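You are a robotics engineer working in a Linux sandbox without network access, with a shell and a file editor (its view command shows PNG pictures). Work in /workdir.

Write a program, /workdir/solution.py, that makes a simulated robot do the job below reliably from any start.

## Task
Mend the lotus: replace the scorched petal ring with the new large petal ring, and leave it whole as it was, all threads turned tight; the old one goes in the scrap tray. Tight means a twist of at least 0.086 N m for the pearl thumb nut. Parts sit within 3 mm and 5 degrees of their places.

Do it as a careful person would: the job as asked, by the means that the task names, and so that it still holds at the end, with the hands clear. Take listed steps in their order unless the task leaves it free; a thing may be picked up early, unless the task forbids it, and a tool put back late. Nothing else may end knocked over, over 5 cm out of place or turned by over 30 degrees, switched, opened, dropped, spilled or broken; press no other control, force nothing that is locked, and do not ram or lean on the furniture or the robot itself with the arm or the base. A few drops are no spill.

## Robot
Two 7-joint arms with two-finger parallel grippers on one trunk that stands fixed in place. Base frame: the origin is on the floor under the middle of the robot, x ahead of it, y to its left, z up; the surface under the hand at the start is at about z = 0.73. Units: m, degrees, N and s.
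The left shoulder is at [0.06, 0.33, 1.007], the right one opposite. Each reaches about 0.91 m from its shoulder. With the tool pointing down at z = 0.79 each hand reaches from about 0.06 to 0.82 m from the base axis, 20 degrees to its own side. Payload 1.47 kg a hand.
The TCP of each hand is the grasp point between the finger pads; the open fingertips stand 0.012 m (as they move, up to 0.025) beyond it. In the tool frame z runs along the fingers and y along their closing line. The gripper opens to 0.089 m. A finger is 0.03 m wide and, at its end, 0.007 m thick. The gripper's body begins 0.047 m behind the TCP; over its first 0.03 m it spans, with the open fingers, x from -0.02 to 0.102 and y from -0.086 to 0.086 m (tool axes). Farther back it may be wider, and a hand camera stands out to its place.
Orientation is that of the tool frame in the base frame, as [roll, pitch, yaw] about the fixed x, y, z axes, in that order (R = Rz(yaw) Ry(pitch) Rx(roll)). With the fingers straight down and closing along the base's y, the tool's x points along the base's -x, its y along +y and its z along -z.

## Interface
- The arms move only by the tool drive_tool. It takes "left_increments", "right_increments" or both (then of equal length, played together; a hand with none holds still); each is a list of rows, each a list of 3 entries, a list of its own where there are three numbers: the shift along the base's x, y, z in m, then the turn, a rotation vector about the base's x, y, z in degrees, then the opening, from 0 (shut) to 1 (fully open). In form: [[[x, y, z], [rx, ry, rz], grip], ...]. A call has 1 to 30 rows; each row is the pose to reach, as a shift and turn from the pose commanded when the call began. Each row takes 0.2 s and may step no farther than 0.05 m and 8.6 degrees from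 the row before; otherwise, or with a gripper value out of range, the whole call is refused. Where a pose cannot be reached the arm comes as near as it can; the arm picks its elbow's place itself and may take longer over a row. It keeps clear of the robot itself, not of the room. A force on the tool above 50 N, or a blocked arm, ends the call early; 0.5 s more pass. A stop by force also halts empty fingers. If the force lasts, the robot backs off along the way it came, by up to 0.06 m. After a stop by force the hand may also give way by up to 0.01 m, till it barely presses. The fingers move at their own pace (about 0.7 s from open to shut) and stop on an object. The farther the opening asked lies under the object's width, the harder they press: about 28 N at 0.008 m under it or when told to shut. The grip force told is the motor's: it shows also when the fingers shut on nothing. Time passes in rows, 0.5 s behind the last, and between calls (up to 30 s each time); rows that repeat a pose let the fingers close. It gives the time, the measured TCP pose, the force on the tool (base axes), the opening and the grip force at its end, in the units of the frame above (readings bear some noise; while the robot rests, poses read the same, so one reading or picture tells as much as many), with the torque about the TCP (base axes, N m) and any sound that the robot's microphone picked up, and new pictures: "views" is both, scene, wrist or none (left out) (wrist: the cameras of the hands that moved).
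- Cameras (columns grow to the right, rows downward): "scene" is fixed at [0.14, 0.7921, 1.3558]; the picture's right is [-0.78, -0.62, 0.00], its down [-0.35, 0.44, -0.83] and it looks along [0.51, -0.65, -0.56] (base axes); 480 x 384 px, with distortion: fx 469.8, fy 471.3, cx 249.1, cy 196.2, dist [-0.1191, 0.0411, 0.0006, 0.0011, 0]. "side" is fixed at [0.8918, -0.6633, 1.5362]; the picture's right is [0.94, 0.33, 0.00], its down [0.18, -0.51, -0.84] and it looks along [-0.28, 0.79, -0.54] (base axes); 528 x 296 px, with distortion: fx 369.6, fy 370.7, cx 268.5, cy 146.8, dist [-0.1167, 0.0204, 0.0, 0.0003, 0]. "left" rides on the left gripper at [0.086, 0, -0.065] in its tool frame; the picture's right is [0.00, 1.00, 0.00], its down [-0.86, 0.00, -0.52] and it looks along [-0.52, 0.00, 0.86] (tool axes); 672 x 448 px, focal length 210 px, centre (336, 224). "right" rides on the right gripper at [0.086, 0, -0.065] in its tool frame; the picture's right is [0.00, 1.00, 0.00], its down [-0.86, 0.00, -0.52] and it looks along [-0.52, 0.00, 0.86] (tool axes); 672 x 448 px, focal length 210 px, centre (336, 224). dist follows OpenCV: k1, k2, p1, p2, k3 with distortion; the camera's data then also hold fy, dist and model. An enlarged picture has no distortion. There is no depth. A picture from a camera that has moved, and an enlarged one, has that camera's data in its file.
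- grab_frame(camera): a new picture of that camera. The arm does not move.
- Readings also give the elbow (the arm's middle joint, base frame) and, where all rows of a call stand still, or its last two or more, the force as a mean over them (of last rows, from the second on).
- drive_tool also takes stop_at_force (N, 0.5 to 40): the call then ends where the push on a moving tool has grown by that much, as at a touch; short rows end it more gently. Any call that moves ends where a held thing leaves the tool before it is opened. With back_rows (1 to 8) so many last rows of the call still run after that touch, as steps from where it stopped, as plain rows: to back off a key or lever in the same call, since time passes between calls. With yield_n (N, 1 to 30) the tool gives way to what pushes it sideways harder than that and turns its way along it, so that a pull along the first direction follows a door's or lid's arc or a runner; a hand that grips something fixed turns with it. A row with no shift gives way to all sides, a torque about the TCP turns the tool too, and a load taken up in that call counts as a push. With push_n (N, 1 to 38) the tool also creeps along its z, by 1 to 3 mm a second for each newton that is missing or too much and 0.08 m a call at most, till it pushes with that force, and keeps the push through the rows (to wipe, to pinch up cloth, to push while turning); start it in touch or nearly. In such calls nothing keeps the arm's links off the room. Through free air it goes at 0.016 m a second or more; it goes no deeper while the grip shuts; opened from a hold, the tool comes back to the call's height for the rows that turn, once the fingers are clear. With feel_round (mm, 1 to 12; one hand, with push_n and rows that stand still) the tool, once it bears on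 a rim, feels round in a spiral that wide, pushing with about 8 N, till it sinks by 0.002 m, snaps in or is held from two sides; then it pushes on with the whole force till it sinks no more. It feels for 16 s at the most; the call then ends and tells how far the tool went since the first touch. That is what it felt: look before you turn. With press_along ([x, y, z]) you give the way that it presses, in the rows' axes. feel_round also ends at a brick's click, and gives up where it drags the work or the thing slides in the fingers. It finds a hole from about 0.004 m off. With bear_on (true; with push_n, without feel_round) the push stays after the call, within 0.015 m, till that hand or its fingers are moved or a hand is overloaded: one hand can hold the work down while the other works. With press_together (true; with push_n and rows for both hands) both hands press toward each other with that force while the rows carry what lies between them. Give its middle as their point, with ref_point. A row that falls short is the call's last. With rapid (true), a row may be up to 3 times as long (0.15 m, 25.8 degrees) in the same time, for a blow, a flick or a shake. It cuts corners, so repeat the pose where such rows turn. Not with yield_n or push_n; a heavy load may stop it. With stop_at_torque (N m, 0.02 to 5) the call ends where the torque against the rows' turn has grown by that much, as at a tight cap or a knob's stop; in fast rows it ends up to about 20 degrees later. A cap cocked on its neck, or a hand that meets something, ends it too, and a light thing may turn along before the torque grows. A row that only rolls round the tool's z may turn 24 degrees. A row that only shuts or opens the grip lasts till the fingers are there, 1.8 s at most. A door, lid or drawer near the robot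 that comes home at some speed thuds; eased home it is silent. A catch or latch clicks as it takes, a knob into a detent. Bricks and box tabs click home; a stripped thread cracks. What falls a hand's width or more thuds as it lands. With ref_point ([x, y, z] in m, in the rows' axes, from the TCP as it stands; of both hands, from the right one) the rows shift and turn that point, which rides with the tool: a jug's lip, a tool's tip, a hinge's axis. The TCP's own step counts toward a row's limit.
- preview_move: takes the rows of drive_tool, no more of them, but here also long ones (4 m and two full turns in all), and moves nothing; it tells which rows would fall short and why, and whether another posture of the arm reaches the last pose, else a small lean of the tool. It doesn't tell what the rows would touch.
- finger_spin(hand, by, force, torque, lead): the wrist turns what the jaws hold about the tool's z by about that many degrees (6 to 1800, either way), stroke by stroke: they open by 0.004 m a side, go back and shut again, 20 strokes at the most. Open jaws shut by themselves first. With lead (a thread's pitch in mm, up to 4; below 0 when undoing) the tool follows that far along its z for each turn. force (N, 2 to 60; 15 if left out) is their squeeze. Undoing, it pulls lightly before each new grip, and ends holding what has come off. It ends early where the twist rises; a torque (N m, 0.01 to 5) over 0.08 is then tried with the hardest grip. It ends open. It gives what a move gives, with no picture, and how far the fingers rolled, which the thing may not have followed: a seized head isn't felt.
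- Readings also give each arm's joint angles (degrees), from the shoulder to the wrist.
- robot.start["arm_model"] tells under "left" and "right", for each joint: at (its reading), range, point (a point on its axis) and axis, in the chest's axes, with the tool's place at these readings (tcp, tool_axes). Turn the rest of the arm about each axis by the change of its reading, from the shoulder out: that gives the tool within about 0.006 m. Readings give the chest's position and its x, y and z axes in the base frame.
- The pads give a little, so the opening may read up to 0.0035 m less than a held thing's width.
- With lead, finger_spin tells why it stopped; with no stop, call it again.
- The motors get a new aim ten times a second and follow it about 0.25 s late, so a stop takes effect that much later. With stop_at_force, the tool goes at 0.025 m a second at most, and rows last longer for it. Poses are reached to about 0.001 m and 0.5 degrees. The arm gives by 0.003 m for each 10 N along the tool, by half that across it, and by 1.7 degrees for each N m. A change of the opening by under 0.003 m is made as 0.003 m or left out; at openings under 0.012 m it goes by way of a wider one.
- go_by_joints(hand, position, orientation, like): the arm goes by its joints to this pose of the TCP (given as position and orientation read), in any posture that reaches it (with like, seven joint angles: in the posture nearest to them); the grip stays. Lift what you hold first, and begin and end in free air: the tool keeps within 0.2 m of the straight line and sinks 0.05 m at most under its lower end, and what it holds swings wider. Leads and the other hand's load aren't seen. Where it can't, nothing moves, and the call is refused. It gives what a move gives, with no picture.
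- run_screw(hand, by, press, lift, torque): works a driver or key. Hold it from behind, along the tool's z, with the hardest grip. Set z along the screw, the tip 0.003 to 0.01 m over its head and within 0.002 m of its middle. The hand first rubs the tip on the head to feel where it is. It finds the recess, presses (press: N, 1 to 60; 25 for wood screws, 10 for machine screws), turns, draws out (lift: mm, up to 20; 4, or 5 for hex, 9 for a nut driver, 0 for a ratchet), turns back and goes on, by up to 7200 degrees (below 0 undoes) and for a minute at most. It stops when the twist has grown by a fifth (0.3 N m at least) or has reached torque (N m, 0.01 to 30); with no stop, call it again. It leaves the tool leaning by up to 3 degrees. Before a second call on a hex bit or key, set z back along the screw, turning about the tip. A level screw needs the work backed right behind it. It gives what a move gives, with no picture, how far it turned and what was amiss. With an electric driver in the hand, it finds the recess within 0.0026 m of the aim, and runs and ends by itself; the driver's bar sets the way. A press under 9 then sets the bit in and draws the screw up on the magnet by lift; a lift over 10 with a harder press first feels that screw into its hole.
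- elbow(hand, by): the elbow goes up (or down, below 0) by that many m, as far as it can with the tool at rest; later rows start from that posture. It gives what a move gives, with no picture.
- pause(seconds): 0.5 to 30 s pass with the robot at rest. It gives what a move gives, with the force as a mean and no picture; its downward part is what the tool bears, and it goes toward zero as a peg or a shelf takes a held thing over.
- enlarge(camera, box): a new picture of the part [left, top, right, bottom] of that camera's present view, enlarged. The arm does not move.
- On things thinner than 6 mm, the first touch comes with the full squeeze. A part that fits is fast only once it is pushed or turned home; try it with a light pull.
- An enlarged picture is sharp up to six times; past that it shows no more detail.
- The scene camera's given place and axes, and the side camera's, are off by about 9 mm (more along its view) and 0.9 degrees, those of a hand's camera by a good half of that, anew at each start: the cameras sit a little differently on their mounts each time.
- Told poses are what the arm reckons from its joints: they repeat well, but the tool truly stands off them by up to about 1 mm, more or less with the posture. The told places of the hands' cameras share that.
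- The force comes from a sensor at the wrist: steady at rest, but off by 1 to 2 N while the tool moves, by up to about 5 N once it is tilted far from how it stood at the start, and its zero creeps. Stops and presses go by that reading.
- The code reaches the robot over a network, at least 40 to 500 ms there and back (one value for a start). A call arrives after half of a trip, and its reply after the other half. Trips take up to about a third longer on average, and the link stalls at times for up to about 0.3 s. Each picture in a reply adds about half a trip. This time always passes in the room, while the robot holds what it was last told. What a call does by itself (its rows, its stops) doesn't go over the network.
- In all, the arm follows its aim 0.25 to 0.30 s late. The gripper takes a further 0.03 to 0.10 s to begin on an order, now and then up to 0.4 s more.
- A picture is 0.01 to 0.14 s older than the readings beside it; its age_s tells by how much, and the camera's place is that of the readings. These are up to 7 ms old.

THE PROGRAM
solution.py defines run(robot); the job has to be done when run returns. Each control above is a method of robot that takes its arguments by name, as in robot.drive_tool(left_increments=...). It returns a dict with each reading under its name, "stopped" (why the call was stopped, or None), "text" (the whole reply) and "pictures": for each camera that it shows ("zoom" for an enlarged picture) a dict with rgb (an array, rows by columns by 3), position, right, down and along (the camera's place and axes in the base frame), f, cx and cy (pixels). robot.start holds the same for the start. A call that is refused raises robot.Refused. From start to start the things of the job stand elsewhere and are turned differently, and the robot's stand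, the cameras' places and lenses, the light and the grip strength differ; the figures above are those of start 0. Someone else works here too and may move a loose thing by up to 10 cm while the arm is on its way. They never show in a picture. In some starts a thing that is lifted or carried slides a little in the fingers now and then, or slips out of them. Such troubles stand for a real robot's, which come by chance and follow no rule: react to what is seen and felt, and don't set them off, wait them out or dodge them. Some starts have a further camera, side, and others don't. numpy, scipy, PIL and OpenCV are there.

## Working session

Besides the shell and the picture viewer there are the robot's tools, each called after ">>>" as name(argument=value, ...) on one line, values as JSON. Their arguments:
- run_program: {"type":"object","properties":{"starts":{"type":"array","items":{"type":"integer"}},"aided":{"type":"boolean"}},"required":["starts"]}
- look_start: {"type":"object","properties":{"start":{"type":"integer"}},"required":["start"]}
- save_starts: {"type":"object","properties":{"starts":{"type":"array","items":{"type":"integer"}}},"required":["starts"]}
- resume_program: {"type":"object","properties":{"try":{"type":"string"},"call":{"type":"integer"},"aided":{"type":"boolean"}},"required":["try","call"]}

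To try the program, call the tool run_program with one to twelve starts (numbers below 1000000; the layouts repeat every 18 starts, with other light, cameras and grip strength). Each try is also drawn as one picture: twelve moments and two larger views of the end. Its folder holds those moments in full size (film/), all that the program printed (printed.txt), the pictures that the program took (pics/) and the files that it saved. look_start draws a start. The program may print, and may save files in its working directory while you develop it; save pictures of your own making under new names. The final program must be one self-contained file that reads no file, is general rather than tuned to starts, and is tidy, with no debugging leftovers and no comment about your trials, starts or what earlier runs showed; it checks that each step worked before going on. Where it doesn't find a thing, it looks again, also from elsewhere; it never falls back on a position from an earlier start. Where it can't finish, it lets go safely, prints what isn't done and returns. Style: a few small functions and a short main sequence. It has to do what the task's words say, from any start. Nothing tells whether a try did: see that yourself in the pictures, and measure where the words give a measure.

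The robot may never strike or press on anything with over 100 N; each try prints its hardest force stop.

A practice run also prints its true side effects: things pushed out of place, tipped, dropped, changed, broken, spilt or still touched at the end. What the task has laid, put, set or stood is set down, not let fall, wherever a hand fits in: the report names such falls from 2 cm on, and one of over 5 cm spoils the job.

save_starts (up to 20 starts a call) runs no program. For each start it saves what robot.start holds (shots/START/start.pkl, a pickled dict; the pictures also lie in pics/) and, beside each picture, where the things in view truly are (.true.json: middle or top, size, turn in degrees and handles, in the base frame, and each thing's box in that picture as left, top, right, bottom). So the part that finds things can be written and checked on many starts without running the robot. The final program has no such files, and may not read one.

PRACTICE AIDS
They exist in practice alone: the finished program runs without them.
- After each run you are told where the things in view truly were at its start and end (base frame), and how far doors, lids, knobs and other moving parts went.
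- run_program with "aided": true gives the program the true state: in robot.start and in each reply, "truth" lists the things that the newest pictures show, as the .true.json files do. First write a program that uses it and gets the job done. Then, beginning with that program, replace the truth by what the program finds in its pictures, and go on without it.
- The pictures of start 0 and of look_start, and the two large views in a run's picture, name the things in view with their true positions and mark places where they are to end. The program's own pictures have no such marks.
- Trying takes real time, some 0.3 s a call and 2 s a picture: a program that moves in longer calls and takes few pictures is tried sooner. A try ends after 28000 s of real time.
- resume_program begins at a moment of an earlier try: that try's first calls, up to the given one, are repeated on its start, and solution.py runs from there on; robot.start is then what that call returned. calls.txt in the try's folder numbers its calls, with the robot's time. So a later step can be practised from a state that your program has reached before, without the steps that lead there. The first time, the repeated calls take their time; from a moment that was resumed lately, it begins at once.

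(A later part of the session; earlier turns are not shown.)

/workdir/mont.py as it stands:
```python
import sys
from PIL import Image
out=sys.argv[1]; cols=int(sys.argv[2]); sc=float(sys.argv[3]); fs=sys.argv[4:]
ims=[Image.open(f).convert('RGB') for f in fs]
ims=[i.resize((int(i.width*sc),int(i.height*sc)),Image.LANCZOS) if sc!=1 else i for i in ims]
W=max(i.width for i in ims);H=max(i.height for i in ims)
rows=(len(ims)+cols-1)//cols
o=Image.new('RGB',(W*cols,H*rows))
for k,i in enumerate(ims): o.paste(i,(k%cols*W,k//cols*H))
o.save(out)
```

```bash
cd /workdir; grep -v '    \. ' runs/014_start0/log.txt | cut -c1-190
```

```text
  14.1   calib 0.87
  14.1 > find_lotus pearl thumb nut
  14.1 > survey
  16.7   wide 001_wide
  16.7   see 002 pearl thumb nut NO 0.27 (689.0 -1.7 840.0 y-0.0 t0.6) ERR 90.9 -181.8 0.0 yaw 90.0 truetilt 0 n=1 0.5s
  16.7   see 003 pearl thumb nut NO 0.24 (689.0 -1.8 840.0 y-0.1 t0.6) ERR 90.9 -181.8 -0.0 yaw 89.9 truetilt 0 n=1 0.5s
  16.7   see 004 pearl thumb nut OK 0.62 (596.9 179.2 839.7 y0.0 t0.4) ERR -1.1 -0.7 -0.3 yaw 90.0 truetilt 0 n=1 0.5s
  23.1   inspect 005 pearl thumb nut 0.75 (597.7 179.6 839.5 y-0.1 t0.3) ERR -0.2 -0.4 -0.5 yaw 89.9 truetilt 0
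  23.1   inspect 005 seed pod 0.66 (597.6 179.5 822.6 y17.9 t0.1) ERR -0.4 -0.5 0.6 yaw -0.1 truetilt 0
  23.1   inspect 005 stamen crown 0.51 (597.5 179.4 813.3 y7.4 t0.7) ERR -0.4 -0.5 0.3 yaw -0.6 truetilt 0
  23.1   inspect 005 small petal ring 0.48 (597.7 179.5 803.9 y-0.3 t0.9) ERR -0.2 -0.4 -0.1 yaw -0.3 truetilt 0
  23.1   inspect 005 silver petal ring 0.59 (597.8 179.6 794.9 y22.3 t0.1) ERR -0.2 -0.4 -0.1 yaw -0.7 truetilt 0
  23.1 > clear pearl thumb nut
  30.6   see 006 pearl thumb nut OK 0.75 (597.5 179.5 839.6 y0.0 t0.3) ERR -0.4 -0.5 -0.4 yaw 90.0 truetilt 0 n=1 0.5s
  30.6 > take_off pearl thumb nut
  37.3 > unscrew
  45.4 > is_threaded
  58.0 > is_threaded
  71.5 > is_threaded
  85.2 > is_threaded
  99.7 > is_threaded
 113.2 > is_threaded
 126.8 > is_threaded
 140.4 > is_threaded
 145.1 > park
 145.1 > survey
 156.5   wide 007_wide
 156.5 > set_down
 156.5   best (515.9 72.0 757.5 y-0.0 t180.0) twist 30 z [ 0.  0. -1.] awk 1
 164.1 > clear pearl thumb nut
 164.1 > survey
 166.2   wide 008_wide
 166.2   see 009 pearl thumb nut OK 0.80 (515.2 71.7 729.3 y-0.0 t0.5) ERR -0.7 -0.2 -0.7 yaw 164.0 truetilt 0 n=182 2.4s
 166.2 > clear seed pod
 173.7   see 010 seed pod OK 0.77 (597.9 179.7 822.0 y17.9 t0.4) ERR -0.0 -0.3 -0.0 yaw -0.1 truetilt 0 n=5 0.8s
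 173.7 > take_off seed pod
 183.5 > park
 183.5 > survey
 185.9   wide 011_wide
 185.9 > set_down
 185.9   best (464.3 160.1 765.2 y15.0 t180.0) twist 38 z [ 0.  0. -1.] awk 0
 193.3 > clear seed pod
 193.3 > survey
 195.2   wide 012_wide
 195.2   see 013 seed pod OK 0.78 (464.1 159.9 728.6 y15.6 t0.1) ERR 0.1 -0.1 -1.4 yaw -0.4 truetilt 0 n=190 2.9s
 195.2 > clear stamen crown
 202.9   see 014 stamen crown OK 0.57 (598.1 179.6 813.0 y7.5 t0.0) ERR 0.1 -0.4 0.0 yaw -0.5 truetilt 0 n=3 0.9s
 202.9 > take_off stamen crown
 211.3 > park
 211.3 > survey
 213.7   wide 015_wide
 213.7 > set_down
 213.7   best (456.2 238.3 766.2 y60.0 t180.0) twist 73 z [ 0.  0. -1.] awk 4
 222.6 > clear stamen crown
 222.6 > survey
 225.6   wide 016_wide
 225.6   see 017 stamen crown OK 0.62 (456.2 238.5 728.9 y0.3 t0.3) ERR 0.2 -0.6 -1.1 yaw 0.3 truetilt 0 n=546 7.5s
 225.6 > clear small petal ring
 239.2   see 018 small petal ring OK 0.63 (597.9 179.5 803.6 y-0.1 t0.4) ERR -0.1 -0.4 -0.4 yaw -0.1 truetilt 0 n=9 1.0s
 239.2 > take_off small petal ring
 248.7 > park
 248.7 > survey
 251.6   wide 019_wide
 251.6 > set_down
 251.6   best (439.9 82.0 766.1 y15.0 t180.0) twist 48 z [ 0.  0. -1.] awk 1
 259.6 > clear small petal ring
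 259.6 > survey
 261.7   wide 020_wide
 261.7   see 021 small petal ring OK 0.67 (440.1 82.2 728.3 y37.2 t0.1) ERR 0.1 0.2 -1.7 yaw 0.2 truetilt 0 n=18 0.8s
 261.7 > clear silver petal ring
 267.8   see 022 silver petal ring OK 0.67 (597.8 179.7 794.8 y22.4 t0.0) ERR -0.2 -0.3 -0.2 yaw -0.6 truetilt 0 n=11 0.9s
 267.8 > take_off silver petal ring
 278.1 > park
 278.1 > survey
 281.3   wide 023_wide
 281.3 > set_down
 281.3   best (392.0 188.0 765.3 y15.0 t180.0) twist 38 z [ 0.  0. -1.] awk 0
 288.5 > clear silver petal ring
 288.5 > survey
 290.5   wide 024_wide
 290.5   see 025 silver petal ring OK 0.71 (392.6 187.4 727.7 y37.3 t0.1) ERR 0.6 -0.6 -2.3 yaw 0.3 truetilt 0 n=22 1.0s
 290.5 > scrap scorched petal ring
 290.5 > survey
 294.9   wide 026_wide
 294.9   see 027 scrap tray OK 0.00 (709.1 107.5 730.0 y81.0 t0.0) ERR -0.9 -1.5 0.0 yaw 0.0 truetilt 0 n=37 0.5s
 300.0   see 028 scorched petal ring OK 0.42 (598.2 179.7 785.2 y44.9 t0.3) ERR 0.2 -0.4 -0.8 yaw -0.1 truetilt 0 n=12 1.0s
 300.0 > take_off scorched petal ring
 311.5 > survey
 313.8   wide 029_wide
 313.8   see 030 scrap tray NO 0.00 None  n=37 0.5s
 313.8   see 031 scrap tray NO 0.00 None  n=37 0.9s
 313.8   see 032 scrap tray NO 0.00 None  n=37 0.7s
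 313.8   see 033 scrap tray NO 0.00 None  n=37 0.7s
 313.8   see 034 scrap tray NO 0.00 None  n=37 0.6s
 313.8   see 035 scrap tray NO 0.00 None  n=37 0.7s
 313.8 > survey
 323.1   wide 036_wide
 323.1   see 037 scrap tray NO 0.00 None  n=37 0.5s
 323.1   see 038 scrap tray NO 0.00 None  n=37 0.6s
 323.1   see 039 scrap tray NO 0.00 None  n=37 0.6s
 323.1   see 040 scrap tray NO 0.00 None  n=37 0.5s
 323.1   see 041 scrap tray NO 0.00 None  n=37 0.7s
 323.1   see 042 scrap tray NO 0.00 None  n=37 0.5s
 323.1 > survey
 330.8   wide 043_wide
 330.8   see 044 scrap tray OK 0.00 (709.1 107.2 730.0 y81.0 t0.0) ERR -0.9 -1.8 0.0 yaw 0.0 truetilt 0 n=37 0.6s
 330.8 > set_down
 330.8   best (706.2 106.4 765.4 y15.0 t170.0) twist 34 z [ 0.17  0.04 -0.98] awk 0
 340.8 > scrap scorched petal ring
 340.8 > survey
 343.8   wide 045_wide
 343.8   see 046 scrap tray NO 0.00 None  n=37 0.6s
 343.8   see 047 scrap tray OK 0.00 (709.5 108.3 730.0 y81.0 t0.0) ERR -0.5 -0.7 0.0 yaw 0.0 truetilt 0 n=37 0.6s
 343.8 > survey
 347.2   wide 048_wide
 347.2   see 049 scorched petal ring NO 0.10 (584.9 165.2 730.0 y26.2 t0.9) ERR -126.2 57.3 -4.0 yaw -10.8 truetilt 0 n=24 1.8s
 347.2   see 050 scorched petal ring NO 0.13 (711.4 108.6 730.0 y34.2 t1.7) ERR 0.1 0.6 -4.0 yaw -2.8 truetilt 0 n=24 1.4s
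 347.2   see 051 scorched petal ring NO 0.10 (653.5 -66.8 729.1 y22.3 t1.6) ERR -57.7 -175.0 -4.9 yaw -14.7 truetilt 0 n=24 1.3s
 347.2   see 052 scorched petal ring NO 0.11 (584.8 199.2 749.5 y15.7 t177.7) ERR -126.0 91.5 15.5 yaw -21.3 truetilt 0 n=24 1.9s
 347.2   see 053 scorched petal ring NO 0.09 (565.5 -65.6 729.4 y22.2 t0.6) ERR -145.6 -173.7 -4.6 yaw -14.8 truetilt 0 n=24 1.5s
 347.2   see 054 scorched petal ring NO 0.09 (635.4 147.6 749.4 y29.0 t179.0) ERR -75.4 39.6 15.4 yaw -8.0 truetilt 0 n=24 1.4s
 347.2 > survey
 361.9   wide 055_wide
 361.9   see 056 scorched petal ring OK 0.30 (714.8 106.4 728.6 y36.9 t0.4) ERR 3.9 -1.6 -5.4 yaw -0.1 truetilt 0 n=24 1.7s
 361.9 > mount new petal ring
 361.9 > survey
 365.9   wide 057_wide
 365.9   see 058 new petal ring NO 0.07 (285.2 374.5 729.6 y26.5 t1.1) ERR -359.6 -127.4 -0.4 yaw -21.5 truetilt 0 n=24 1.6s
 365.9   see 059 new petal ring NO 0.06 (286.0 414.5 729.8 y17.4 t0.8) ERR -359.2 -87.4 -0.2 yaw 14.4 truetilt 0 n=24 1.8s
 365.9   see 060 new petal ring NO 0.05 (213.6 563.9 729.9 y15.0 t0.4) ERR -431.5 62.0 -0.1 yaw 12.0 truetilt 0 n=24 2.0s
 365.9   see 061 new petal ring NO 0.18 (439.0 81.3 729.6 y37.2 t0.7) ERR -206.1 -420.6 -0.4 yaw -10.8 truetilt 0 n=24 1.7s
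 365.9   see 062 new petal ring NO 0.06 (256.1 440.9 730.0 y41.8 t0.8) ERR -388.8 -61.0 0.0 yaw -6.2 truetilt 0 n=24 1.9s
 365.9   see 063 new petal ring NO 0.07 (285.7 441.8 729.8 y21.7 t0.5) ERR -359.3 -60.2 -0.2 yaw 18.7 truetilt 0 n=24 1.6s
 365.9 > survey
 381.5   wide 064_wide
 381.5   see 065 new petal ring OK 0.53 (646.3 505.2 727.5 y3.3 t0.2) ERR 1.2 3.2 -2.5 yaw 0.3 truetilt 0 n=24 2.1s
 381.5 > pick_up new petal ring
 381.5 > survey
 388.3   wide 066_wide
 388.3   best (646.2 505.2 757.9 y70.8 t180.0) twist 54 z [ 0.  0. -1.] awk 2
 393.4   see 067 new petal ring OK 0.68 (645.1 501.7 729.8 y3.4 t0.1) ERR 0.1 -0.3 -0.2 yaw 0.4 truetilt 0 n=9 1.6s
 400.5 > put_on
 400.5 > over_stem
 406.7   see 068 new petal ring OK 0.64 (598.6 180.0 860.0 y-45.4 t0.0) ERR 0.6 -0.0 -0.0 yaw -0.4 truetilt 0 n=4 1.1s
 409.9 > feel_down
 420.1 > mount new petal ring
 421.5   see 069 new petal ring OK 0.67 (597.6 180.1 785.4 y42.4 t0.0) ERR -0.4 0.1 -0.6 yaw 0.4 truetilt 0 n=12 1.5s
 421.5 > mount silver petal ring
 421.5 > survey
 425.8   wide 070_wide
 425.8   see 071 silver petal ring OK 0.72 (392.6 187.7 727.9 y37.2 t0.1) ERR 0.6 -0.3 -2.1 yaw 0.2 truetilt 0 n=22 1.5s
 425.8 > pick_up silver petal ring
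 425.8   best (392.6 187.7 763.1 y14.7 t180.0) twist 38 z [ 0.  0. -1.] awk 0
 431.7   see 072 silver petal ring OK 0.70 (392.4 187.5 729.9 y37.2 t0.1) ERR 0.4 -0.5 -0.1 yaw 0.2 truetilt 0 n=9 1.3s
 438.4 > put_on
 438.4 > over_stem
 442.4   see 073 silver petal ring OK 0.62 (598.7 179.9 860.1 y22.2 t0.2) ERR 0.7 -0.1 0.1 yaw 0.2 truetilt 0 n=4 1.2s
 445.7 > feel_down
 459.4 > mount silver petal ring
 461.3   see 074 silver petal ring OK 0.68 (597.6 180.0 794.6 y22.3 t0.1) ERR -0.4 -0.0 -0.4 yaw 0.3 truetilt 0 n=11 1.4s
 461.3 > mount small petal ring
 461.3 > survey
 465.8   wide 075_wide
 465.8   see 076 small petal ring OK 0.68 (440.1 82.1 728.6 y37.2 t0.1) ERR 0.1 0.1 -1.4 yaw 0.2 truetilt 0 n=18 1.0s
 465.8 > pick_up small petal ring
 465.8   best (440.1 82.1 764.6 y14.7 t180.0) twist 48 z [ 0.  0. -1.] awk 1
 471.2   see 077 small petal ring OK 0.63 (440.1 81.8 729.7 y37.1 t0.1) ERR 0.1 -0.2 -0.3 yaw 0.1 truetilt 0 n=9 1.1s
 478.2 > put_on
 478.2 > over_stem
 482.1   see 078 small petal ring OK 0.61 (597.7 179.2 860.9 y44.7 t0.1) ERR -0.3 -0.8 -0.1 yaw -0.3 truetilt 0 n=4 0.8s
 485.2 > feel_down
 498.6 > mount small petal ring
 499.9   see 079 small petal ring OK 0.63 (598.3 179.5 803.5 y-0.4 t0.5) ERR 0.4 -0.5 -0.5 yaw -0.4 truetilt 0 n=9 1.1s
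 499.9 > mount stamen crown
 499.9 > survey
 503.4   wide 080_wide
 503.4   see 081 stamen crown OK 0.62 (456.3 238.6 729.1 y0.3 t0.1) ERR 0.3 -0.4 -0.9 yaw 0.3 truetilt 0 n=546 10.2s
 503.4 > pick_up stamen crown
 503.4   best (456.4 238.5 765.6 y60.3 t180.0) twist 73 z [ 0.  0. -1.] awk 4
 521.1   see 082 stamen crown OK 0.67 (455.9 237.9 730.2 y0.3 t0.1) ERR -0.1 -1.0 0.2 yaw 0.3 truetilt 0 n=9 1.3s
 528.1 > put_on
 528.1 > over_stem
 532.1   see 083 stamen crown OK 0.66 (598.4 179.3 859.8 y-37.6 t0.1) ERR 0.4 -0.7 -0.2 yaw -0.6 truetilt 0 n=4 1.1s
 535.4 > feel_down
 548.4 > mount stamen crown
 550.0   see 084 stamen crown OK 0.57 (598.5 179.1 812.8 y7.5 t0.1) ERR 0.5 -0.9 -0.2 yaw -0.5 truetilt 0 n=3 0.9s
 550.0 > mount seed pod
 550.0 > survey
 553.5   wide 085_wide
 553.5   see 086 seed pod OK 0.79 (463.8 159.9 728.6 y15.7 t0.1) ERR -0.2 -0.1 -1.4 yaw -0.3 truetilt 0 n=190 3.0s
 553.5 > pick_up seed pod
 553.5   best (463.8 159.9 764.3 y15.7 t180.0) twist 38 z [ 0.  0. -1.] awk 0
 561.2   see 087 seed pod OK 0.82 (463.8 159.8 730.1 y15.7 t0.2) ERR -0.1 -0.2 0.1 yaw -0.3 truetilt 0 n=9 0.7s
 567.6 > put_on
 567.6 > over_stem
 570.9   see 088 seed pod OK 0.70 (598.1 179.5 860.0 y18.0 t0.1) ERR 0.1 -0.5 -0.0 yaw -0.0 truetilt 0 n=4 0.8s
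 573.9 > feel_down
 586.1 > mount seed pod
 588.8   see 089 seed pod OK 0.78 (598.1 179.0 822.0 y18.0 t0.4) ERR 0.2 -0.9 0.0 yaw 0.0 truetilt 0 n=5 0.8s
 588.8 > mount pearl thumb nut
 588.8 > survey
 592.5   wide 090_wide
 592.5   see 091 pearl thumb nut OK 0.82 (515.1 71.8 729.2 y0.0 t0.5) ERR -0.8 -0.1 -0.8 yaw 164.0 truetilt 0 n=182 2.5s
 592.5 > pick_up pearl thumb nut
 592.5   best (515.2 71.9 756.9 y0.0 t180.0) twist 30 z [ 0.  0. -1.] awk 1
 599.9   see 092 pearl thumb nut OK 0.73 (515.7 71.7 729.7 y-0.0 t0.1) ERR -0.3 -0.3 -0.3 yaw 164.0 truetilt 0 n=3 0.5s
 606.7 > screw_on
 606.7 > start_thread
 606.7 > over_stem
 610.2   see 093 pearl thumb nut OK 0.76 (597.2 179.6 860.2 y19.3 t0.2) ERR 0.2 -0.4 0.2 yaw 164.3 truetilt 0 n=4 0.7s
 626.7 > is_threaded
 723.6 > mount pearl thumb nut
 727.3   see 094 pearl thumb nut OK 0.72 (597.5 179.3 839.6 y-0.0 t0.4) ERR -0.4 -0.7 -0.4 yaw 130.0 truetilt 0 n=1 0.4s
 727.3 > check_lotus
 730.6   inspect 095 pearl thumb nut 0.70 (597.4 179.4 839.6 y-0.0 t0.5) ERR -0.5 -0.7 -0.4 yaw 130.0 truetilt 0
 730.6   inspect 095 seed pod 0.63 (597.6 178.8 822.5 y17.8 t0.1) ERR -0.4 -1.2 0.5 yaw -0.2 truetilt 0
 730.6   inspect 095 stamen crown 0.50 (597.6 178.6 813.2 y7.0 t0.5) ERR -0.4 -1.3 0.2 yaw 0.0 truetilt 0
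 730.6   inspect 095 small petal ring 0.50 (598.1 179.2 803.5 y-0.5 t0.9) ERR 0.2 -0.7 -0.5 yaw -0.5 truetilt 0
 730.6   inspect 095 silver petal ring 0.57 (597.4 179.5 794.7 y22.1 t0.1) ERR -0.6 -0.5 -0.3 yaw 0.1 truetilt 0
 730.6 PRINT The lotus is mended, and the scorched ring lies in the scrap tray.
 730.6 > withdraw
```

```bash
cd /workdir && R=runs/014_start0; python mont.py v/a.png 3 0.75 $R/026_wide.png $R/029_wide.png $R/030_close.png $R/048_wide.png $R/050_close.png $R/056_close.png $R/057_wide.png $R/064_wide.png $R/001_wide.png; for s in 3 6; do echo == $s; grep -v '    \. ' runs/014_start$s/log.txt | grep -E 'NO|PRINT|tray|scorched|new pet|best' | cut -c1-150; done
```

```text
== 3
  12.0   see 002 pearl thumb nut NO 0.19 (729.4 -37.1 840.0 y0.0 t0.4) ERR 81.3 -167.1 -0.0 yaw 90.0 truetilt 0 n=1 0.5s
 158.6   best (530.1 64.0 758.7 y-0.0 t180.0) twist 30 z [ 0.  0. -1.] awk 1
 189.1   best (515.7 159.9 766.2 y15.0 t180.0) twist 35 z [ 0.  0. -1.] awk 0
 218.6   best (540.0 -12.0 766.7 y-0.0 t180.0) twist 35 z [ 0.  0. -1.] awk 0
 255.6   best (461.7 106.0 766.5 y-0.0 t180.0) twist 29 z [ 0.  0. -1.] awk 1
 286.5   best (465.7 20.0 765.3 y-0.0 t180.0) twist 37 z [ 0. -0. -1.] awk 0
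 296.4 > scrap scorched petal ring
 302.1   see 026 scrap tray NO 0.00 None  n=37 0.5s
 302.1   see 027 scrap tray NO 0.00 None  n=37 0.5s
 302.1   see 028 scrap tray NO 0.00 None  n=37 0.5s
 302.1   see 029 scrap tray OK 0.00 (765.4 104.1 730.0 y58.9 t0.0) ERR -1.6 0.1 0.0 yaw 0.9 truetilt 0 n=37 0.5s
 310.6   see 030 scorched petal ring OK 0.41 (648.0 130.5 784.9 y-0.1 t0.4) ERR -0.0 0.5 -1.1 yaw -0.1 truetilt 0 n=12 1.4s
 310.6 > take_off scorched petal ring
 325.0   see 032 scrap tray OK 0.00 (766.0 103.0 730.0 y58.9 t0.0) ERR -1.0 -1.0 0.0 yaw 0.9 truetilt 0 n=37 0.6s
 325.0   best (763.3 107.7 765.5 y-60.0 t165.0) twist 318 z [ 0.13 -0.22 -0.97] awk 28
 344.5 > scrap scorched petal ring
 356.5   see 034 scrap tray NO 0.00 None  n=37 0.5s
 356.5   see 035 scrap tray NO 0.00 None  n=37 0.5s
 356.5   see 036 scrap tray NO 0.00 None  n=37 0.5s
 356.5   see 037 scrap tray OK 0.00 (762.6 102.0 730.0 y58.9 t0.0) ERR -4.4 -2.0 0.0 yaw 0.9 truetilt 0 n=37 0.6s
 362.2   see 039 scorched petal ring NO 0.09 (630.0 107.1 729.6 y8.0 t1.4) ERR -137.2 7.0 -4.4 yaw 1.0 truetilt 0 n=24 1.7s
 362.2   see 040 scorched petal ring NO 0.08 (632.1 171.3 749.3 y32.9 t178.6) ERR -134.7 71.5 15.3 yaw -19.1 truetilt 0 n=24 1.6s
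 362.2   see 041 scorched petal ring NO 0.10 (686.4 125.3 749.3 y35.3 t178.8) ERR -80.8 25.4 15.3 yaw -16.7 truetilt 0 n=24 1.4s
 362.2   see 042 scorched petal ring NO 0.11 (616.4 -115.3 729.6 y10.2 t0.7) ERR -150.6 -215.2 -4.4 yaw 3.2 truetilt 0 n=24 1.8s
 362.2   see 043 scorched petal ring NO 0.11 (730.5 -147.0 730.4 y32.8 t0.1) ERR -36.6 -247.0 -3.6 yaw -19.2 truetilt 0 n=24 1.9s
 362.2   see 044 scorched petal ring NO 0.09 (635.3 138.4 730.5 y-0.1 t3.0) ERR -132.2 38.3 -3.5 yaw -7.1 truetilt 0 n=24 1.2s
 378.5   see 046 scorched petal ring NO 0.10 (655.1 129.1 729.7 y40.8 t1.0) ERR -111.8 29.0 -4.3 yaw -11.2 truetilt 0 n=24 1.4s
 378.5   see 047 scorched petal ring NO 0.11 (761.3 98.3 730.4 y30.1 t0.8) ERR -5.7 -1.8 -3.6 yaw -21.9 truetilt 0 n=24 1.7s
 378.5   see 048 scorched petal ring NO 0.09 (635.7 124.0 729.7 y34.4 t0.4) ERR -131.3 23.9 -4.3 yaw -17.6 truetilt 0 n=24 1.4s
 378.5   see 049 scorched petal ring NO 0.11 (613.4 -115.7 729.8 y14.5 t2.0) ERR -153.4 -215.4 -4.2 yaw 7.5 truetilt 0 n=24 1.5s
 378.5   see 050 scorched petal ring NO 0.09 (728.4 -147.4 729.8 y-2.5 t1.2) ERR -38.4 -247.4 -4.2 yaw -9.5 truetilt 0 n=24 1.6s
 378.5   see 051 scorched petal ring NO 0.09 (634.4 132.1 729.7 y26.3 t1.4) ERR -132.4 32.1 -4.3 yaw 19.3 truetilt 0 n=24 1.9s
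 394.1   see 053 scorched petal ring OK 0.38 (769.0 99.2 729.8 y6.9 t0.1) ERR 2.0 -0.8 -4.2 yaw -0.1 truetilt 0 n=24 1.8s
 394.1 > mount new petal ring
 399.5   see 055 new petal ring OK 0.54 (681.8 300.7 728.6 y4.5 t0.3) ERR 1.8 1.6 -3.4 yaw -0.5 truetilt 0 n=24 1.8s
 399.5 > pick_up new petal ring
 405.8   best (681.8 300.6 758.9 y27.0 t180.0) twist 30 z [ 0.  0. -1.] awk 1
 409.8   see 057 new petal ring OK 0.68 (679.8 299.5 732.5 y4.5 t0.1) ERR -0.2 0.5 0.5 yaw -0.5 truetilt 0 n=9 1.5s
 421.0   see 058 new petal ring OK 0.64 (647.7 130.6 859.1 y-0.5 t0.2) ERR 0.7 0.6 0.1 yaw -0.5 truetilt 0 n=4 0.9s
 435.1 > mount new petal ring
 436.7   see 059 new petal ring OK 0.71 (647.2 130.1 786.1 y-0.8 t0.1) ERR -0.8 0.1 0.1 yaw 0.2 truetilt 0 n=12 1.0s
 441.3   best (465.9 20.5 762.9 y-0.0 t180.0) twist 37 z [ 0. -0. -1.] awk 0
 485.5   best (461.8 106.2 764.1 y0.3 t180.0) twist 29 z [ 0.  0. -1.] awk 1
 525.8   best (539.6 -11.4 765.5 y0.0 t180.0) twist 35 z [ 0.  0. -1.] awk 0
 576.6   best (515.9 160.4 763.9 y15.5 t180.0) twist 36 z [ 0.  0. -1.] awk 0
 618.1   best (529.1 63.8 756.6 y0.0 t180.0) twist 30 z [ 0.  0. -1.] awk 1
 771.7 PRINT The lotus is mended, and the scorched ring lies in the scrap tray.
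== 6
  12.7   see 002 pearl thumb nut NO 0.17 (643.3 -76.0 840.1 y-0.0 t0.3) ERR 45.2 -156.0 0.1 yaw 90.0 truetilt 0 n=1 0.4s
  12.7   see 003 pearl thumb nut NO 0.16 (684.2 -79.5 840.1 y0.0 t0.4) ERR 86.2 -159.5 0.1 yaw 90.0 truetilt 0 n=1 0.4s
 185.4 PRINT the pearl thumb nut slipped out of the fingers; trying again
 218.3   best (508.3 -22.0 766.1 y0.0 t180.0) twist 38 z [ 0.  0. -1.] awk 0
 249.6   best (450.3 150.1 766.7 y15.0 t180.0) twist 40 z [ 0.  0. -1.] awk 0
 287.5   best (441.6 14.0 766.5 y-0.0 t180.0) twist 40 z [ 0.  0. -1.] awk 0
 319.6   best (397.5 92.0 765.3 y-0.0 t180.0) twist 35 z [ 0.  0. -1.] awk 0
 330.6 > scrap scorched petal ring
 336.8   see 026 scrap tray NO 0.00 None  n=37 0.6s
 336.8   see 027 scrap tray OK 0.00 (694.9 23.6 730.0 y76.1 t0.0) ERR -1.1 -1.4 0.0 yaw 0.1 truetilt 0 n=37 0.6s
 344.4   see 028 scorched petal ring OK 0.38 (597.3 79.6 785.4 y0.1 t0.2) ERR -0.7 -0.5 -0.6 yaw 0.1 truetilt 0 n=12 1.1s
 344.4 > take_off scorched petal ring
 359.0   see 030 scrap tray OK 0.00 (694.6 23.9 730.0 y76.1 t0.0) ERR -1.4 -1.1 0.0 yaw 0.1 truetilt 0 n=37 0.6s
 359.0   best (694.5 23.9 764.6 y120.0 t180.0) twist 146 z [-0.  0. -1.] awk 11
 371.7 > scrap scorched petal ring
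 376.8   see 032 scrap tray OK 0.00 (693.8 23.8 730.0 y76.1 t0.0) ERR -2.2 -1.2 0.0 yaw 0.1 truetilt 0 n=37 0.7s
 380.0   see 034 scorched petal ring OK 0.41 (694.5 24.9 731.6 y7.6 t0.3) ERR -0.5 -0.1 -2.4 yaw 0.6 truetilt 0 n=24 1.3s
 380.0 > mount new petal ring
 386.0   see 036 new petal ring OK 0.61 (578.8 264.0 729.2 y23.9 t0.1) ERR -0.1 -0.0 -2.8 yaw -0.1 truetilt 0 n=24 1.7s
 386.0 > pick_up new petal ring
 391.8   best (578.9 264.0 759.6 y46.4 t180.0) twist 54 z [ 0.  0. -1.] awk 2
 396.2   see 038 new petal ring OK 0.67 (578.4 263.2 732.4 y23.9 t0.1) ERR -0.6 -0.8 0.4 yaw -0.1 truetilt 0 n=9 1.1s
 408.4   see 039 new petal ring OK 0.63 (597.7 80.0 860.0 y0.0 t0.2) ERR -0.3 -0.1 1.0 yaw 0.0 truetilt 0 n=4 1.3s
 428.2 > mount new petal ring
 430.1   see 040 new petal ring OK 0.68 (596.8 79.4 786.1 y45.1 t0.1) ERR -1.2 -0.6 0.1 yaw 0.1 truetilt 0 n=12 1.6s
 434.8   best (398.0 91.8 763.2 y0.1 t180.0) twist 35 z [ 0.  0. -1.] awk 0
 478.9   best (442.0 13.8 764.4 y0.2 t180.0) twist 40 z [ 0.  0. -1.] awk 0
 520.5   best (449.9 150.1 765.7 y15.0 t180.0) twist 40 z [ 0.  0. -1.] awk 0
 575.3   best (508.0 -22.4 764.4 y0.5 t180.0) twist 39 z [ 0.  0. -1.] awk 0
 618.7   best (484.2 77.0 756.9 y0.0 t180.0) twist 31 z [ 0.  0. -1.] awk 0
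 765.9 PRINT The lotus is mended, and the scorched ring lies in the scrap tray.
```

View /workdir/v/a.png

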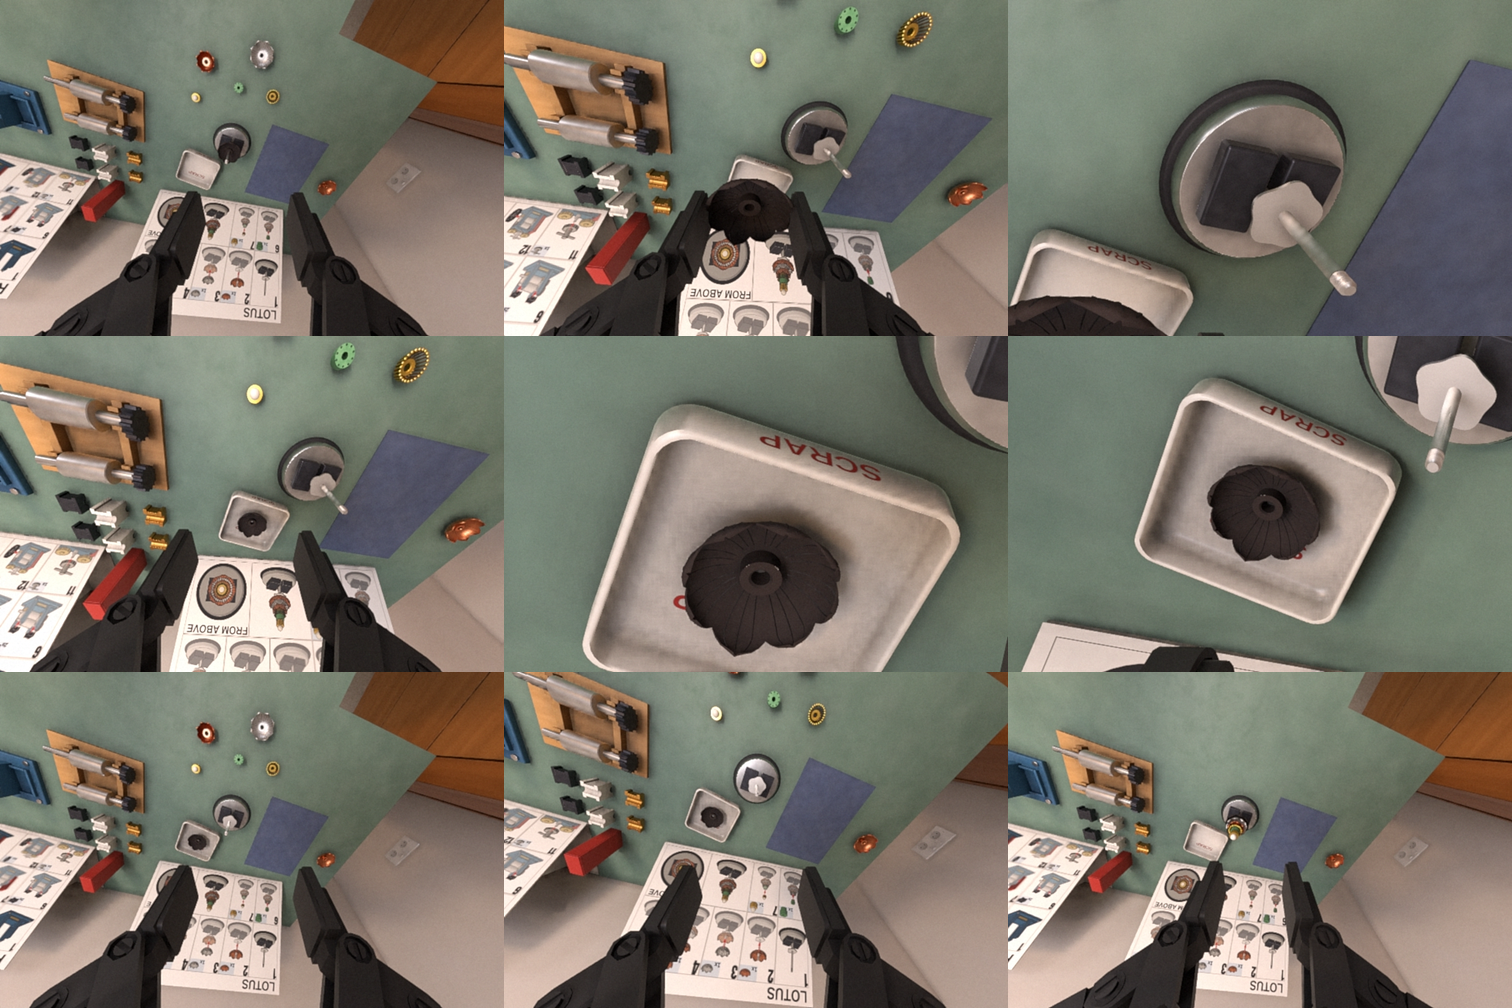

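```bash
cd /workdir && awk '/> take_off pearl/,/> park/' runs/014_start6/log.txt | cut -c1-150 | head -42; echo; awk '/> screw_on/,/> mount/' runs/014_start6/log.txt | cut -c1-170; grep -B8 -A14 'PRINT the pearl' runs/014_start6/log.txt | cut -c1-200
```

```text
  31.1 > take_off pearl thumb nut
  33.4     . d 2 [0.5962 0.0799 0.8926] [-179.8 -0.1 -170.1] [0.2 -0.2 0.1] 0.0308 0.0 
  34.7     . d 2 [0.5963 0.08 0.8927] [179.9 0.0 180.0] [0.0 -0.1 0.2] 0.0308 0.1 
  36.6     . d 5 [0.5968 0.0794 0.8677] [-180.0 0.0 -179.9] [0.5 -0.3 0.5] 0.0308 0.1 
  38.0     . d 2 [0.5966 0.0799 0.8674] [179.9 0.0 -179.9] [0.5 2.2 1.0] 0.0188 18.3 
  39.1     . d 1 [0.5966 0.0799 0.8674] [179.9 0.0 -179.8] [1.2 2.2 0.7] 0.0188 18.2 
  40.2     . d 1 [0.5966 0.0799 0.8674] [179.9 0.0 -179.8] [0.9 1.0 0.6] 0.0188 17.7 
  40.2 > unscrew
  41.7     . d 2 [0.5965 0.08 0.8673] [179.9 0.0 -179.9] [0.2 -0.3 0.6] 0.0279 0.1 
  42.8     . d 1 [0.5965 0.08 0.8673] [179.9 0.0 -179.9] [0.2 -0.4 0.5] 0.0279 0.0 
  43.9     . d 1 [0.5965 0.08 0.8673] [179.9 0.0 -179.9] [0.1 -0.4 0.4] 0.0279 0.1 
  45.3     . d 2 [0.5965 0.08 0.8673] [179.9 0.0 -179.9] [0.6 -0.5 0.5] 0.0188 22.1 
  49.0     . d 14 [0.5973 0.0811 0.8683] [179.8 -0.1 120.3] [0.7 2.4 0.4] 0.0188 22.2 
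  49.0 > is_threaded
  50.1     . d 1 [0.5973 0.0811 0.8683] [179.8 -0.1 120.3] [1.1 2.2 0.4] 0.0188 22.3 
  51.2     . d 1 [0.5973 0.0811 0.8683] [179.8 -0.1 120.1] [1.4 2.1 0.3] 0.0188 22.2 
  52.2     . d 1 [0.5973 0.0811 0.8683] [179.8 -0.1 120.0] [1.1 2.2 0.4] 0.0188 22.0 
  53.3     . d 1 [0.5973 0.0811 0.8683] [179.8 0.0 119.9] [0.9 1.0 0.3] 0.0188 21.9 
  54.4     . d 1 [0.5973 0.0811 0.8683] [179.8 0.0 119.9] [2.6 -0.3 -4.0] 0.0188 21.5 
  55.5     . d 1 [0.5973 0.0811 0.8683] [179.8 0.0 119.9] [-0.7 0.2 0.5] 0.0188 22.3 
  57.0     . d 2 [0.5973 0.0811 0.8683] [179.8 0.0 119.9] [0.1 -0.2 0.3] 0.0279 0.1 
  58.0     . d 1 [0.5966 0.0791 0.8681] [179.8 0.0 119.9] [0.2 -0.2 0.4] 0.0279 0.1 
  61.9     . d 14 [0.5968 0.08 0.868] [-179.7 -0.1 -180.0] [-0.1 -0.3 -0.2] 0.0279 0.1 
  63.3     . d 2 [0.5966 0.08 0.8681] [180.0 0.0 -179.9] [0.2 0.2 0.2] 0.0188 21.6 
  67.0     . d 14 [0.5971 0.0809 0.8687] [179.7 -0.1 120.4] [0.3 2.0 0.9] 0.0188 22.6 
  67.0 > is_threaded
  68.1     . d 1 [0.5971 0.0809 0.8687] [179.8 -0.1 120.3] [1.2 2.2 0.3] 0.0188 22.0 
  69.2     . d 1 [0.5971 0.0809 0.8687] [179.8 -0.1 120.1] [1.4 1.8 0.2] 0.0188 22.2 
  70.3     . d 1 [0.5971 0.0809 0.8687] [179.8 0.0 120.1] [1.4 1.8 0.3] 0.0188 22.5 
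  71.3     . d 1 [0.5971 0.0809 0.8687] [179.9 0.0 120.0] [0.7 0.6 0.4] 0.0188 22.5 
  72.4     . d 1 [0.5971 0.081 0.8687] [179.9 0.0 120.0] [1.0 -0.3 -1.5] 0.0188 21.8 
  73.5     . d 1 [0.5971 0.081 0.8687] [179.9 0.0 120.0] [1.7 -0.7 -6.5] 0.0188 22.6 
  74.6     . d 1 [0.5971 0.081 0.8687] [179.9 0.0 120.0] [-1.4 -0.1 0.4] 0.0188 23.1 
  76.1     . d 2 [0.5971 0.081 0.8687] [179.9 0.0 120.0] [0.1 -0.3 0.1] 0.0279 0.0 
  77.2     . d 1 [0.5966 0.079 0.8688] [179.9 0.0 120.0] [-0.1 -0.2 0.3] 0.0279 0.0 
  80.8     . d 14 [0.5972 0.0797 0.8691] [179.9 0.2 179.9] [0.3 -0.3 0.2] 0.0279 0.1 
  82.3     . d 2 [0.5966 0.0799 0.8691] [179.9 0.1 -179.9] [-0.3 0.3 0.7] 0.0188 22.2 
  86.0     . d 14 [0.5972 0.0808 0.8701] [179.8 -0.2 120.4] [0.8 2.7 0.1] 0.0188 22.1 
  86.0 > is_threaded
  87.0     . d 1 [0.5972 0.0808 0.8701] [179.8 -0.2 120.2] [1.6 1.9 0.2] 0.0188 22.0 
  88.1     . d 1 [0.5972 0.0808 0.8701] [179.8 -0.2 120.2] [1.6 2.2 0.1] 0.0188 21.9 
  89.2     . d 1 [0.5972 0.0808 0.8701] [179.9 -0.1 120.0] [1.0 0.8 0.2] 0.0188 22.2 

 633.6 > screw_on
 633.6 > start_thread
 633.6 > over_stem
 636.8     . d 11 [0.5969 0.0795 0.887] [-180.0 0.4 -169.9] [0.2 -0.7 0.0] 0.0188 16.7 
 636.8   see 064 pearl thumb nut OK 0.78 (597.4 79.4 859.6 y10.4 t0.4) ERR -0.7 -0.7 0.6 yaw -130.6 truetilt 0 n=4 0.7s
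 639.1     . d 1 [0.5969 0.0793 0.8833] [180.0 0.4 -170.4] [0.2 -0.7 0.1] 0.0188 17.1 
 640.2     . d 1 [0.5966 0.0795 0.8787] [180.0 0.4 -170.4] [0.3 -0.8 0.4] 0.0184 16.5 
 641.2     . d 1 [0.5967 0.0794 0.8777] [180.0 0.4 -170.5] [0.1 -0.8 0.3] 0.0184 16.3 
 642.3     . d 1 [0.5966 0.0796 0.8766] [180.0 0.4 -170.5] [0.2 -0.9 0.4] 0.0184 16.2 
 643.4     . d 1 [0.5969 0.0795 0.8755] [180.0 0.4 -170.5] [-0.1 -0.7 0.2] 0.0184 16.5 
 644.5     . d 1 [0.5966 0.0797 0.8742] [180.0 0.4 -170.4] [0.2 -0.5 -0.4] 0.0184 17.2 
 645.6     . d 1 [0.5966 0.0797 0.8742] [180.0 0.4 -170.5] [-0.2 -0.4 0.3] 0.0184 16.4 
 646.6     . d 1 [0.5966 0.0797 0.8742] [179.9 0.4 -170.5] [-0.7 -0.3 2.7] 0.0184 16.6 
 650.1     . d 13 [0.5977 0.0805 0.8736] [179.7 0.5 120.1] [1.0 0.3 2.0] 0.0188 15.2 
 653.8     . d 14 [0.5971 0.08 0.8728] [179.9 0.8 179.9] [3.7 -0.5 0.1] 0.0188 14.7 
 653.8 > is_threaded
 654.9     . d 1 [0.5971 0.08 0.8728] [179.9 0.7 179.9] [1.0 0.3 0.8] 0.0188 14.4 
 656.0     . d 1 [0.5972 0.08 0.8728] [180.0 0.7 179.9] [1.2 -0.4 -1.4] 0.0188 14.8 
 657.6     . d 1 [0.5973 0.0799 0.8729] [179.7 0.2 180.0] [3.1 -1.3 -5.8] 0.0188 16.5 
 658.7     . d 1 [0.5973 0.0799 0.8729] [179.7 0.2 180.0] [0.0 -0.2 -0.1] 0.0188 16.5 
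 660.2     . d 2 [0.5973 0.0799 0.8718] [179.9 0.7 180.0] [0.0 -0.9 0.6] 0.0279 0.1 
 661.3     . d 1 [0.5973 0.0799 0.8718] [179.9 0.7 180.0] [0.1 -1.0 0.7] 0.0279 0.1 
 665.1     . d 14 [0.5963 0.079 0.8718] [179.9 0.5 120.1] [0.0 -0.5 0.4] 0.0279 0.1 
 666.6     . d 2 [0.5977 0.0805 0.8726] [179.7 0.5 120.1] [2.9 0.6 0.3] 0.0188 22.1 
 671.2     . d 14 [0.5974 0.0797 0.8718] [179.8 0.6 179.9] [4.0 0.3 0.4] 0.0184 21.9 
 672.7     . d 2 [0.5967 0.0793 0.8713] [-179.8 0.4 179.9] [0.0 -0.6 0.5] 0.0276 0.1 
 673.7     . d 1 [0.5968 0.0793 0.8713] [-179.8 0.4 179.9] [0.0 -0.7 0.6] 0.0276 0.0 
 677.6     . d 14 [0.5963 0.0794 0.8716] [-179.8 0.5 119.9] [0.1 -1.2 0.5] 0.0276 0.0 
 679.3     . d 2 [0.5977 0.0804 0.8714] [179.9 0.4 119.9] [3.0 0.8 0.7] 0.0184 22.6 
 683.3     . d 14 [0.5975 0.08 0.8706] [179.8 0.3 -180.0] [2.2 0.3 0.4] 0.0184 22.1 
 684.8     . d 2 [0.5973 0.0789 0.8705] [179.9 0.4 180.0] [0.3 -0.4 0.3] 0.0276 0.1 
 685.9     . d 1 [0.5973 0.0789 0.8705] [179.9 0.4 180.0] [0.2 -0.5 0.3] 0.0276 0.0 
 689.7     . d 14 [0.5969 0.0794 0.8714] [179.8 0.3 120.1] [-0.1 -1.0 0.2] 0.0276 0.0 
 691.2     . d 2 [0.5979 0.08 0.8708] [179.7 0.3 120.1] [2.9 -0.5 0.4] 0.0184 22.7 
 695.7     . d 14 [0.5978 0.08 0.8699] [179.8 0.5 179.9] [3.8 -0.1 0.5] 0.0184 22.2 
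 697.2     . d 2 [0.5966 0.0793 0.8699] [179.8 0.5 179.9] [0.5 -0.6 0.5] 0.0276 0.1 
 698.3     . d 1 [0.5966 0.0793 0.8699] [179.8 0.5 179.9] [0.4 -0.7 0.4] 0.0276 0.1 
 702.0     . d 14 [0.5971 0.0801 0.8707] [179.8 0.4 119.9] [0.2 -0.9 0.4] 0.0276 0.0 
 703.4     . d 2 [0.5976 0.08 0.8702] [179.7 0.4 119.8] [2.9 -0.3 0.5] 0.0184 22.7 
 708.7     . d 14 [0.5977 0.0796 0.8694] [179.9 0.6 180.0] [3.3 0.2 0.1] 0.0184 23.2 
 710.2     . d 2 [0.5963 0.0794 0.8696] [179.8 0.7 180.0] [0.1 -0.5 0.3] 0.0276 0.1 
 711.4     . d 1 [0.5963 0.0794 0.8695] [179.8 0.7 180.0] [0.1 -0.4 0.6] 0.0276 0.0 
 715.0     . d 14 [0.5963 0.0795 0.8696] [179.8 0.3 120.0] [0.1 -0.5 0.4] 0.0276 0.0 
 716.5     . d 2 [0.5977 0.0802 0.8695] [179.7 0.3 119.8] [3.5 -0.2 0.5] 0.0184 22.6 
 721.4     . d 14 [0.5978 0.0798 0.8688] [179.8 0.6 179.7] [3.9 0.3 0.3] 0.0184 23.0 
 755.0     . f 0 [0.5977 0.0798 0.8672] [-179.7 0.3 -108.2] [0.1 -0.2 0.3] 0.0289 0.1 STOP the twist at the wrist rose to the torque asked for fingers rolled: 299.0 strok
 756.2     . d 2 [0.5977 0.0799 0.8672] [-179.7 0.3 -108.2] [0.1 -0.2 0.4] 0.0329 0.1 
 757.3     . d 1 [0.5976 0.0799 0.8926] [-179.7 0.4 -108.2] [0.4 -0.2 0.5] 0.0329 0.0 
 757.3 > mount pearl thumb nut
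 178.4     . d 1 [0.5971 0.0807 0.8742] [179.9 -0.1 119.8] [0.7 0.2 0.1] 0.0188 22.0 
 179.5     . d 1 [0.5969 0.0804 0.8766] [179.9 0.0 119.8] [0.2 -0.6 -0.2] 0.0188 22.2 
 180.6     . d 1 [0.5971 0.0807 0.8774] [179.9 0.0 119.8] [0.3 -0.6 -0.4] 0.0188 21.8 
 181.6     . d 1 [0.597 0.0804 0.8794] [179.9 0.0 119.8] [0.1 -0.7 -0.1] 0.0188 22.8 
 182.7     . d 1 [0.597 0.0806 0.8782] [-180.0 -0.1 119.8] [0.0 -0.7 0.0] 0.0188 22.3 
 182.7 > park
 182.7 > survey
 185.4     . d 21 [0.4617 0.0827 0.9197] [180.0 0.0 107.1] [0.0 -0.1 0.1] 0.0101 0.0 STOP stopped in row 8 (left hand): the held thing left the tool; the commanded pose is now the measured one heard: 
 185.4 PRINT the pearl thumb nut slipped out of the fingers; trying again
 185.4 > recover pearl thumb nut
 186.9     . d 2 [0.4616 0.0827 0.9197] [-180.0 0.0 107.2] [0.0 -0.3 0.1] 0.0308 0.1 
 188.0     . d 1 [0.4616 0.0827 0.9197] [-180.0 0.0 107.2] [0.2 -0.3 0.1] 0.0308 0.0 
 188.0 > clear pearl thumb nut
 188.0 > survey
 193.1     . d 21 [0.4616 0.0825 0.9201] [-179.9 -0.1 -58.6] [0.1 -0.5 0.0] 0.0308 0.1 
 197.4     . d 17 [0.4616 0.0824 0.9201] [180.0 0.2 -176.6] [0.3 -0.5 0.3] 0.0308 0.1 
 197.4   wide 007_wide
 197.4   see 008 pearl thumb nut OK 0.75 (484.4 77.1 729.1 y0.1 t0.4) ERR -1.6 0.2 -0.9 yaw -130.9 truetilt 0 n=182 2.0s
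 197.4 > clear seed pod
 202.8     . d 2 [0.4618 0.0822 0.9201] [-180.0 0.2 -176.5] [0.1 -0.5 0.2] 0.0401 0.1 
 205.2     . d 7 [0.5979 0.0799 0.8928] [179.8 0.0 -170.2] [-0.2 -0.6 0.3] 0.0401 0.0 
 205.2   see 009 seed pod OK 0.77 (597.2 79.6 822.0 y18.1 t0.4) ERR -0.8 -0.4 0.0 yaw 0.1 truetilt 0 n=5 0.8s
 205.2 > take_off seed pod
```

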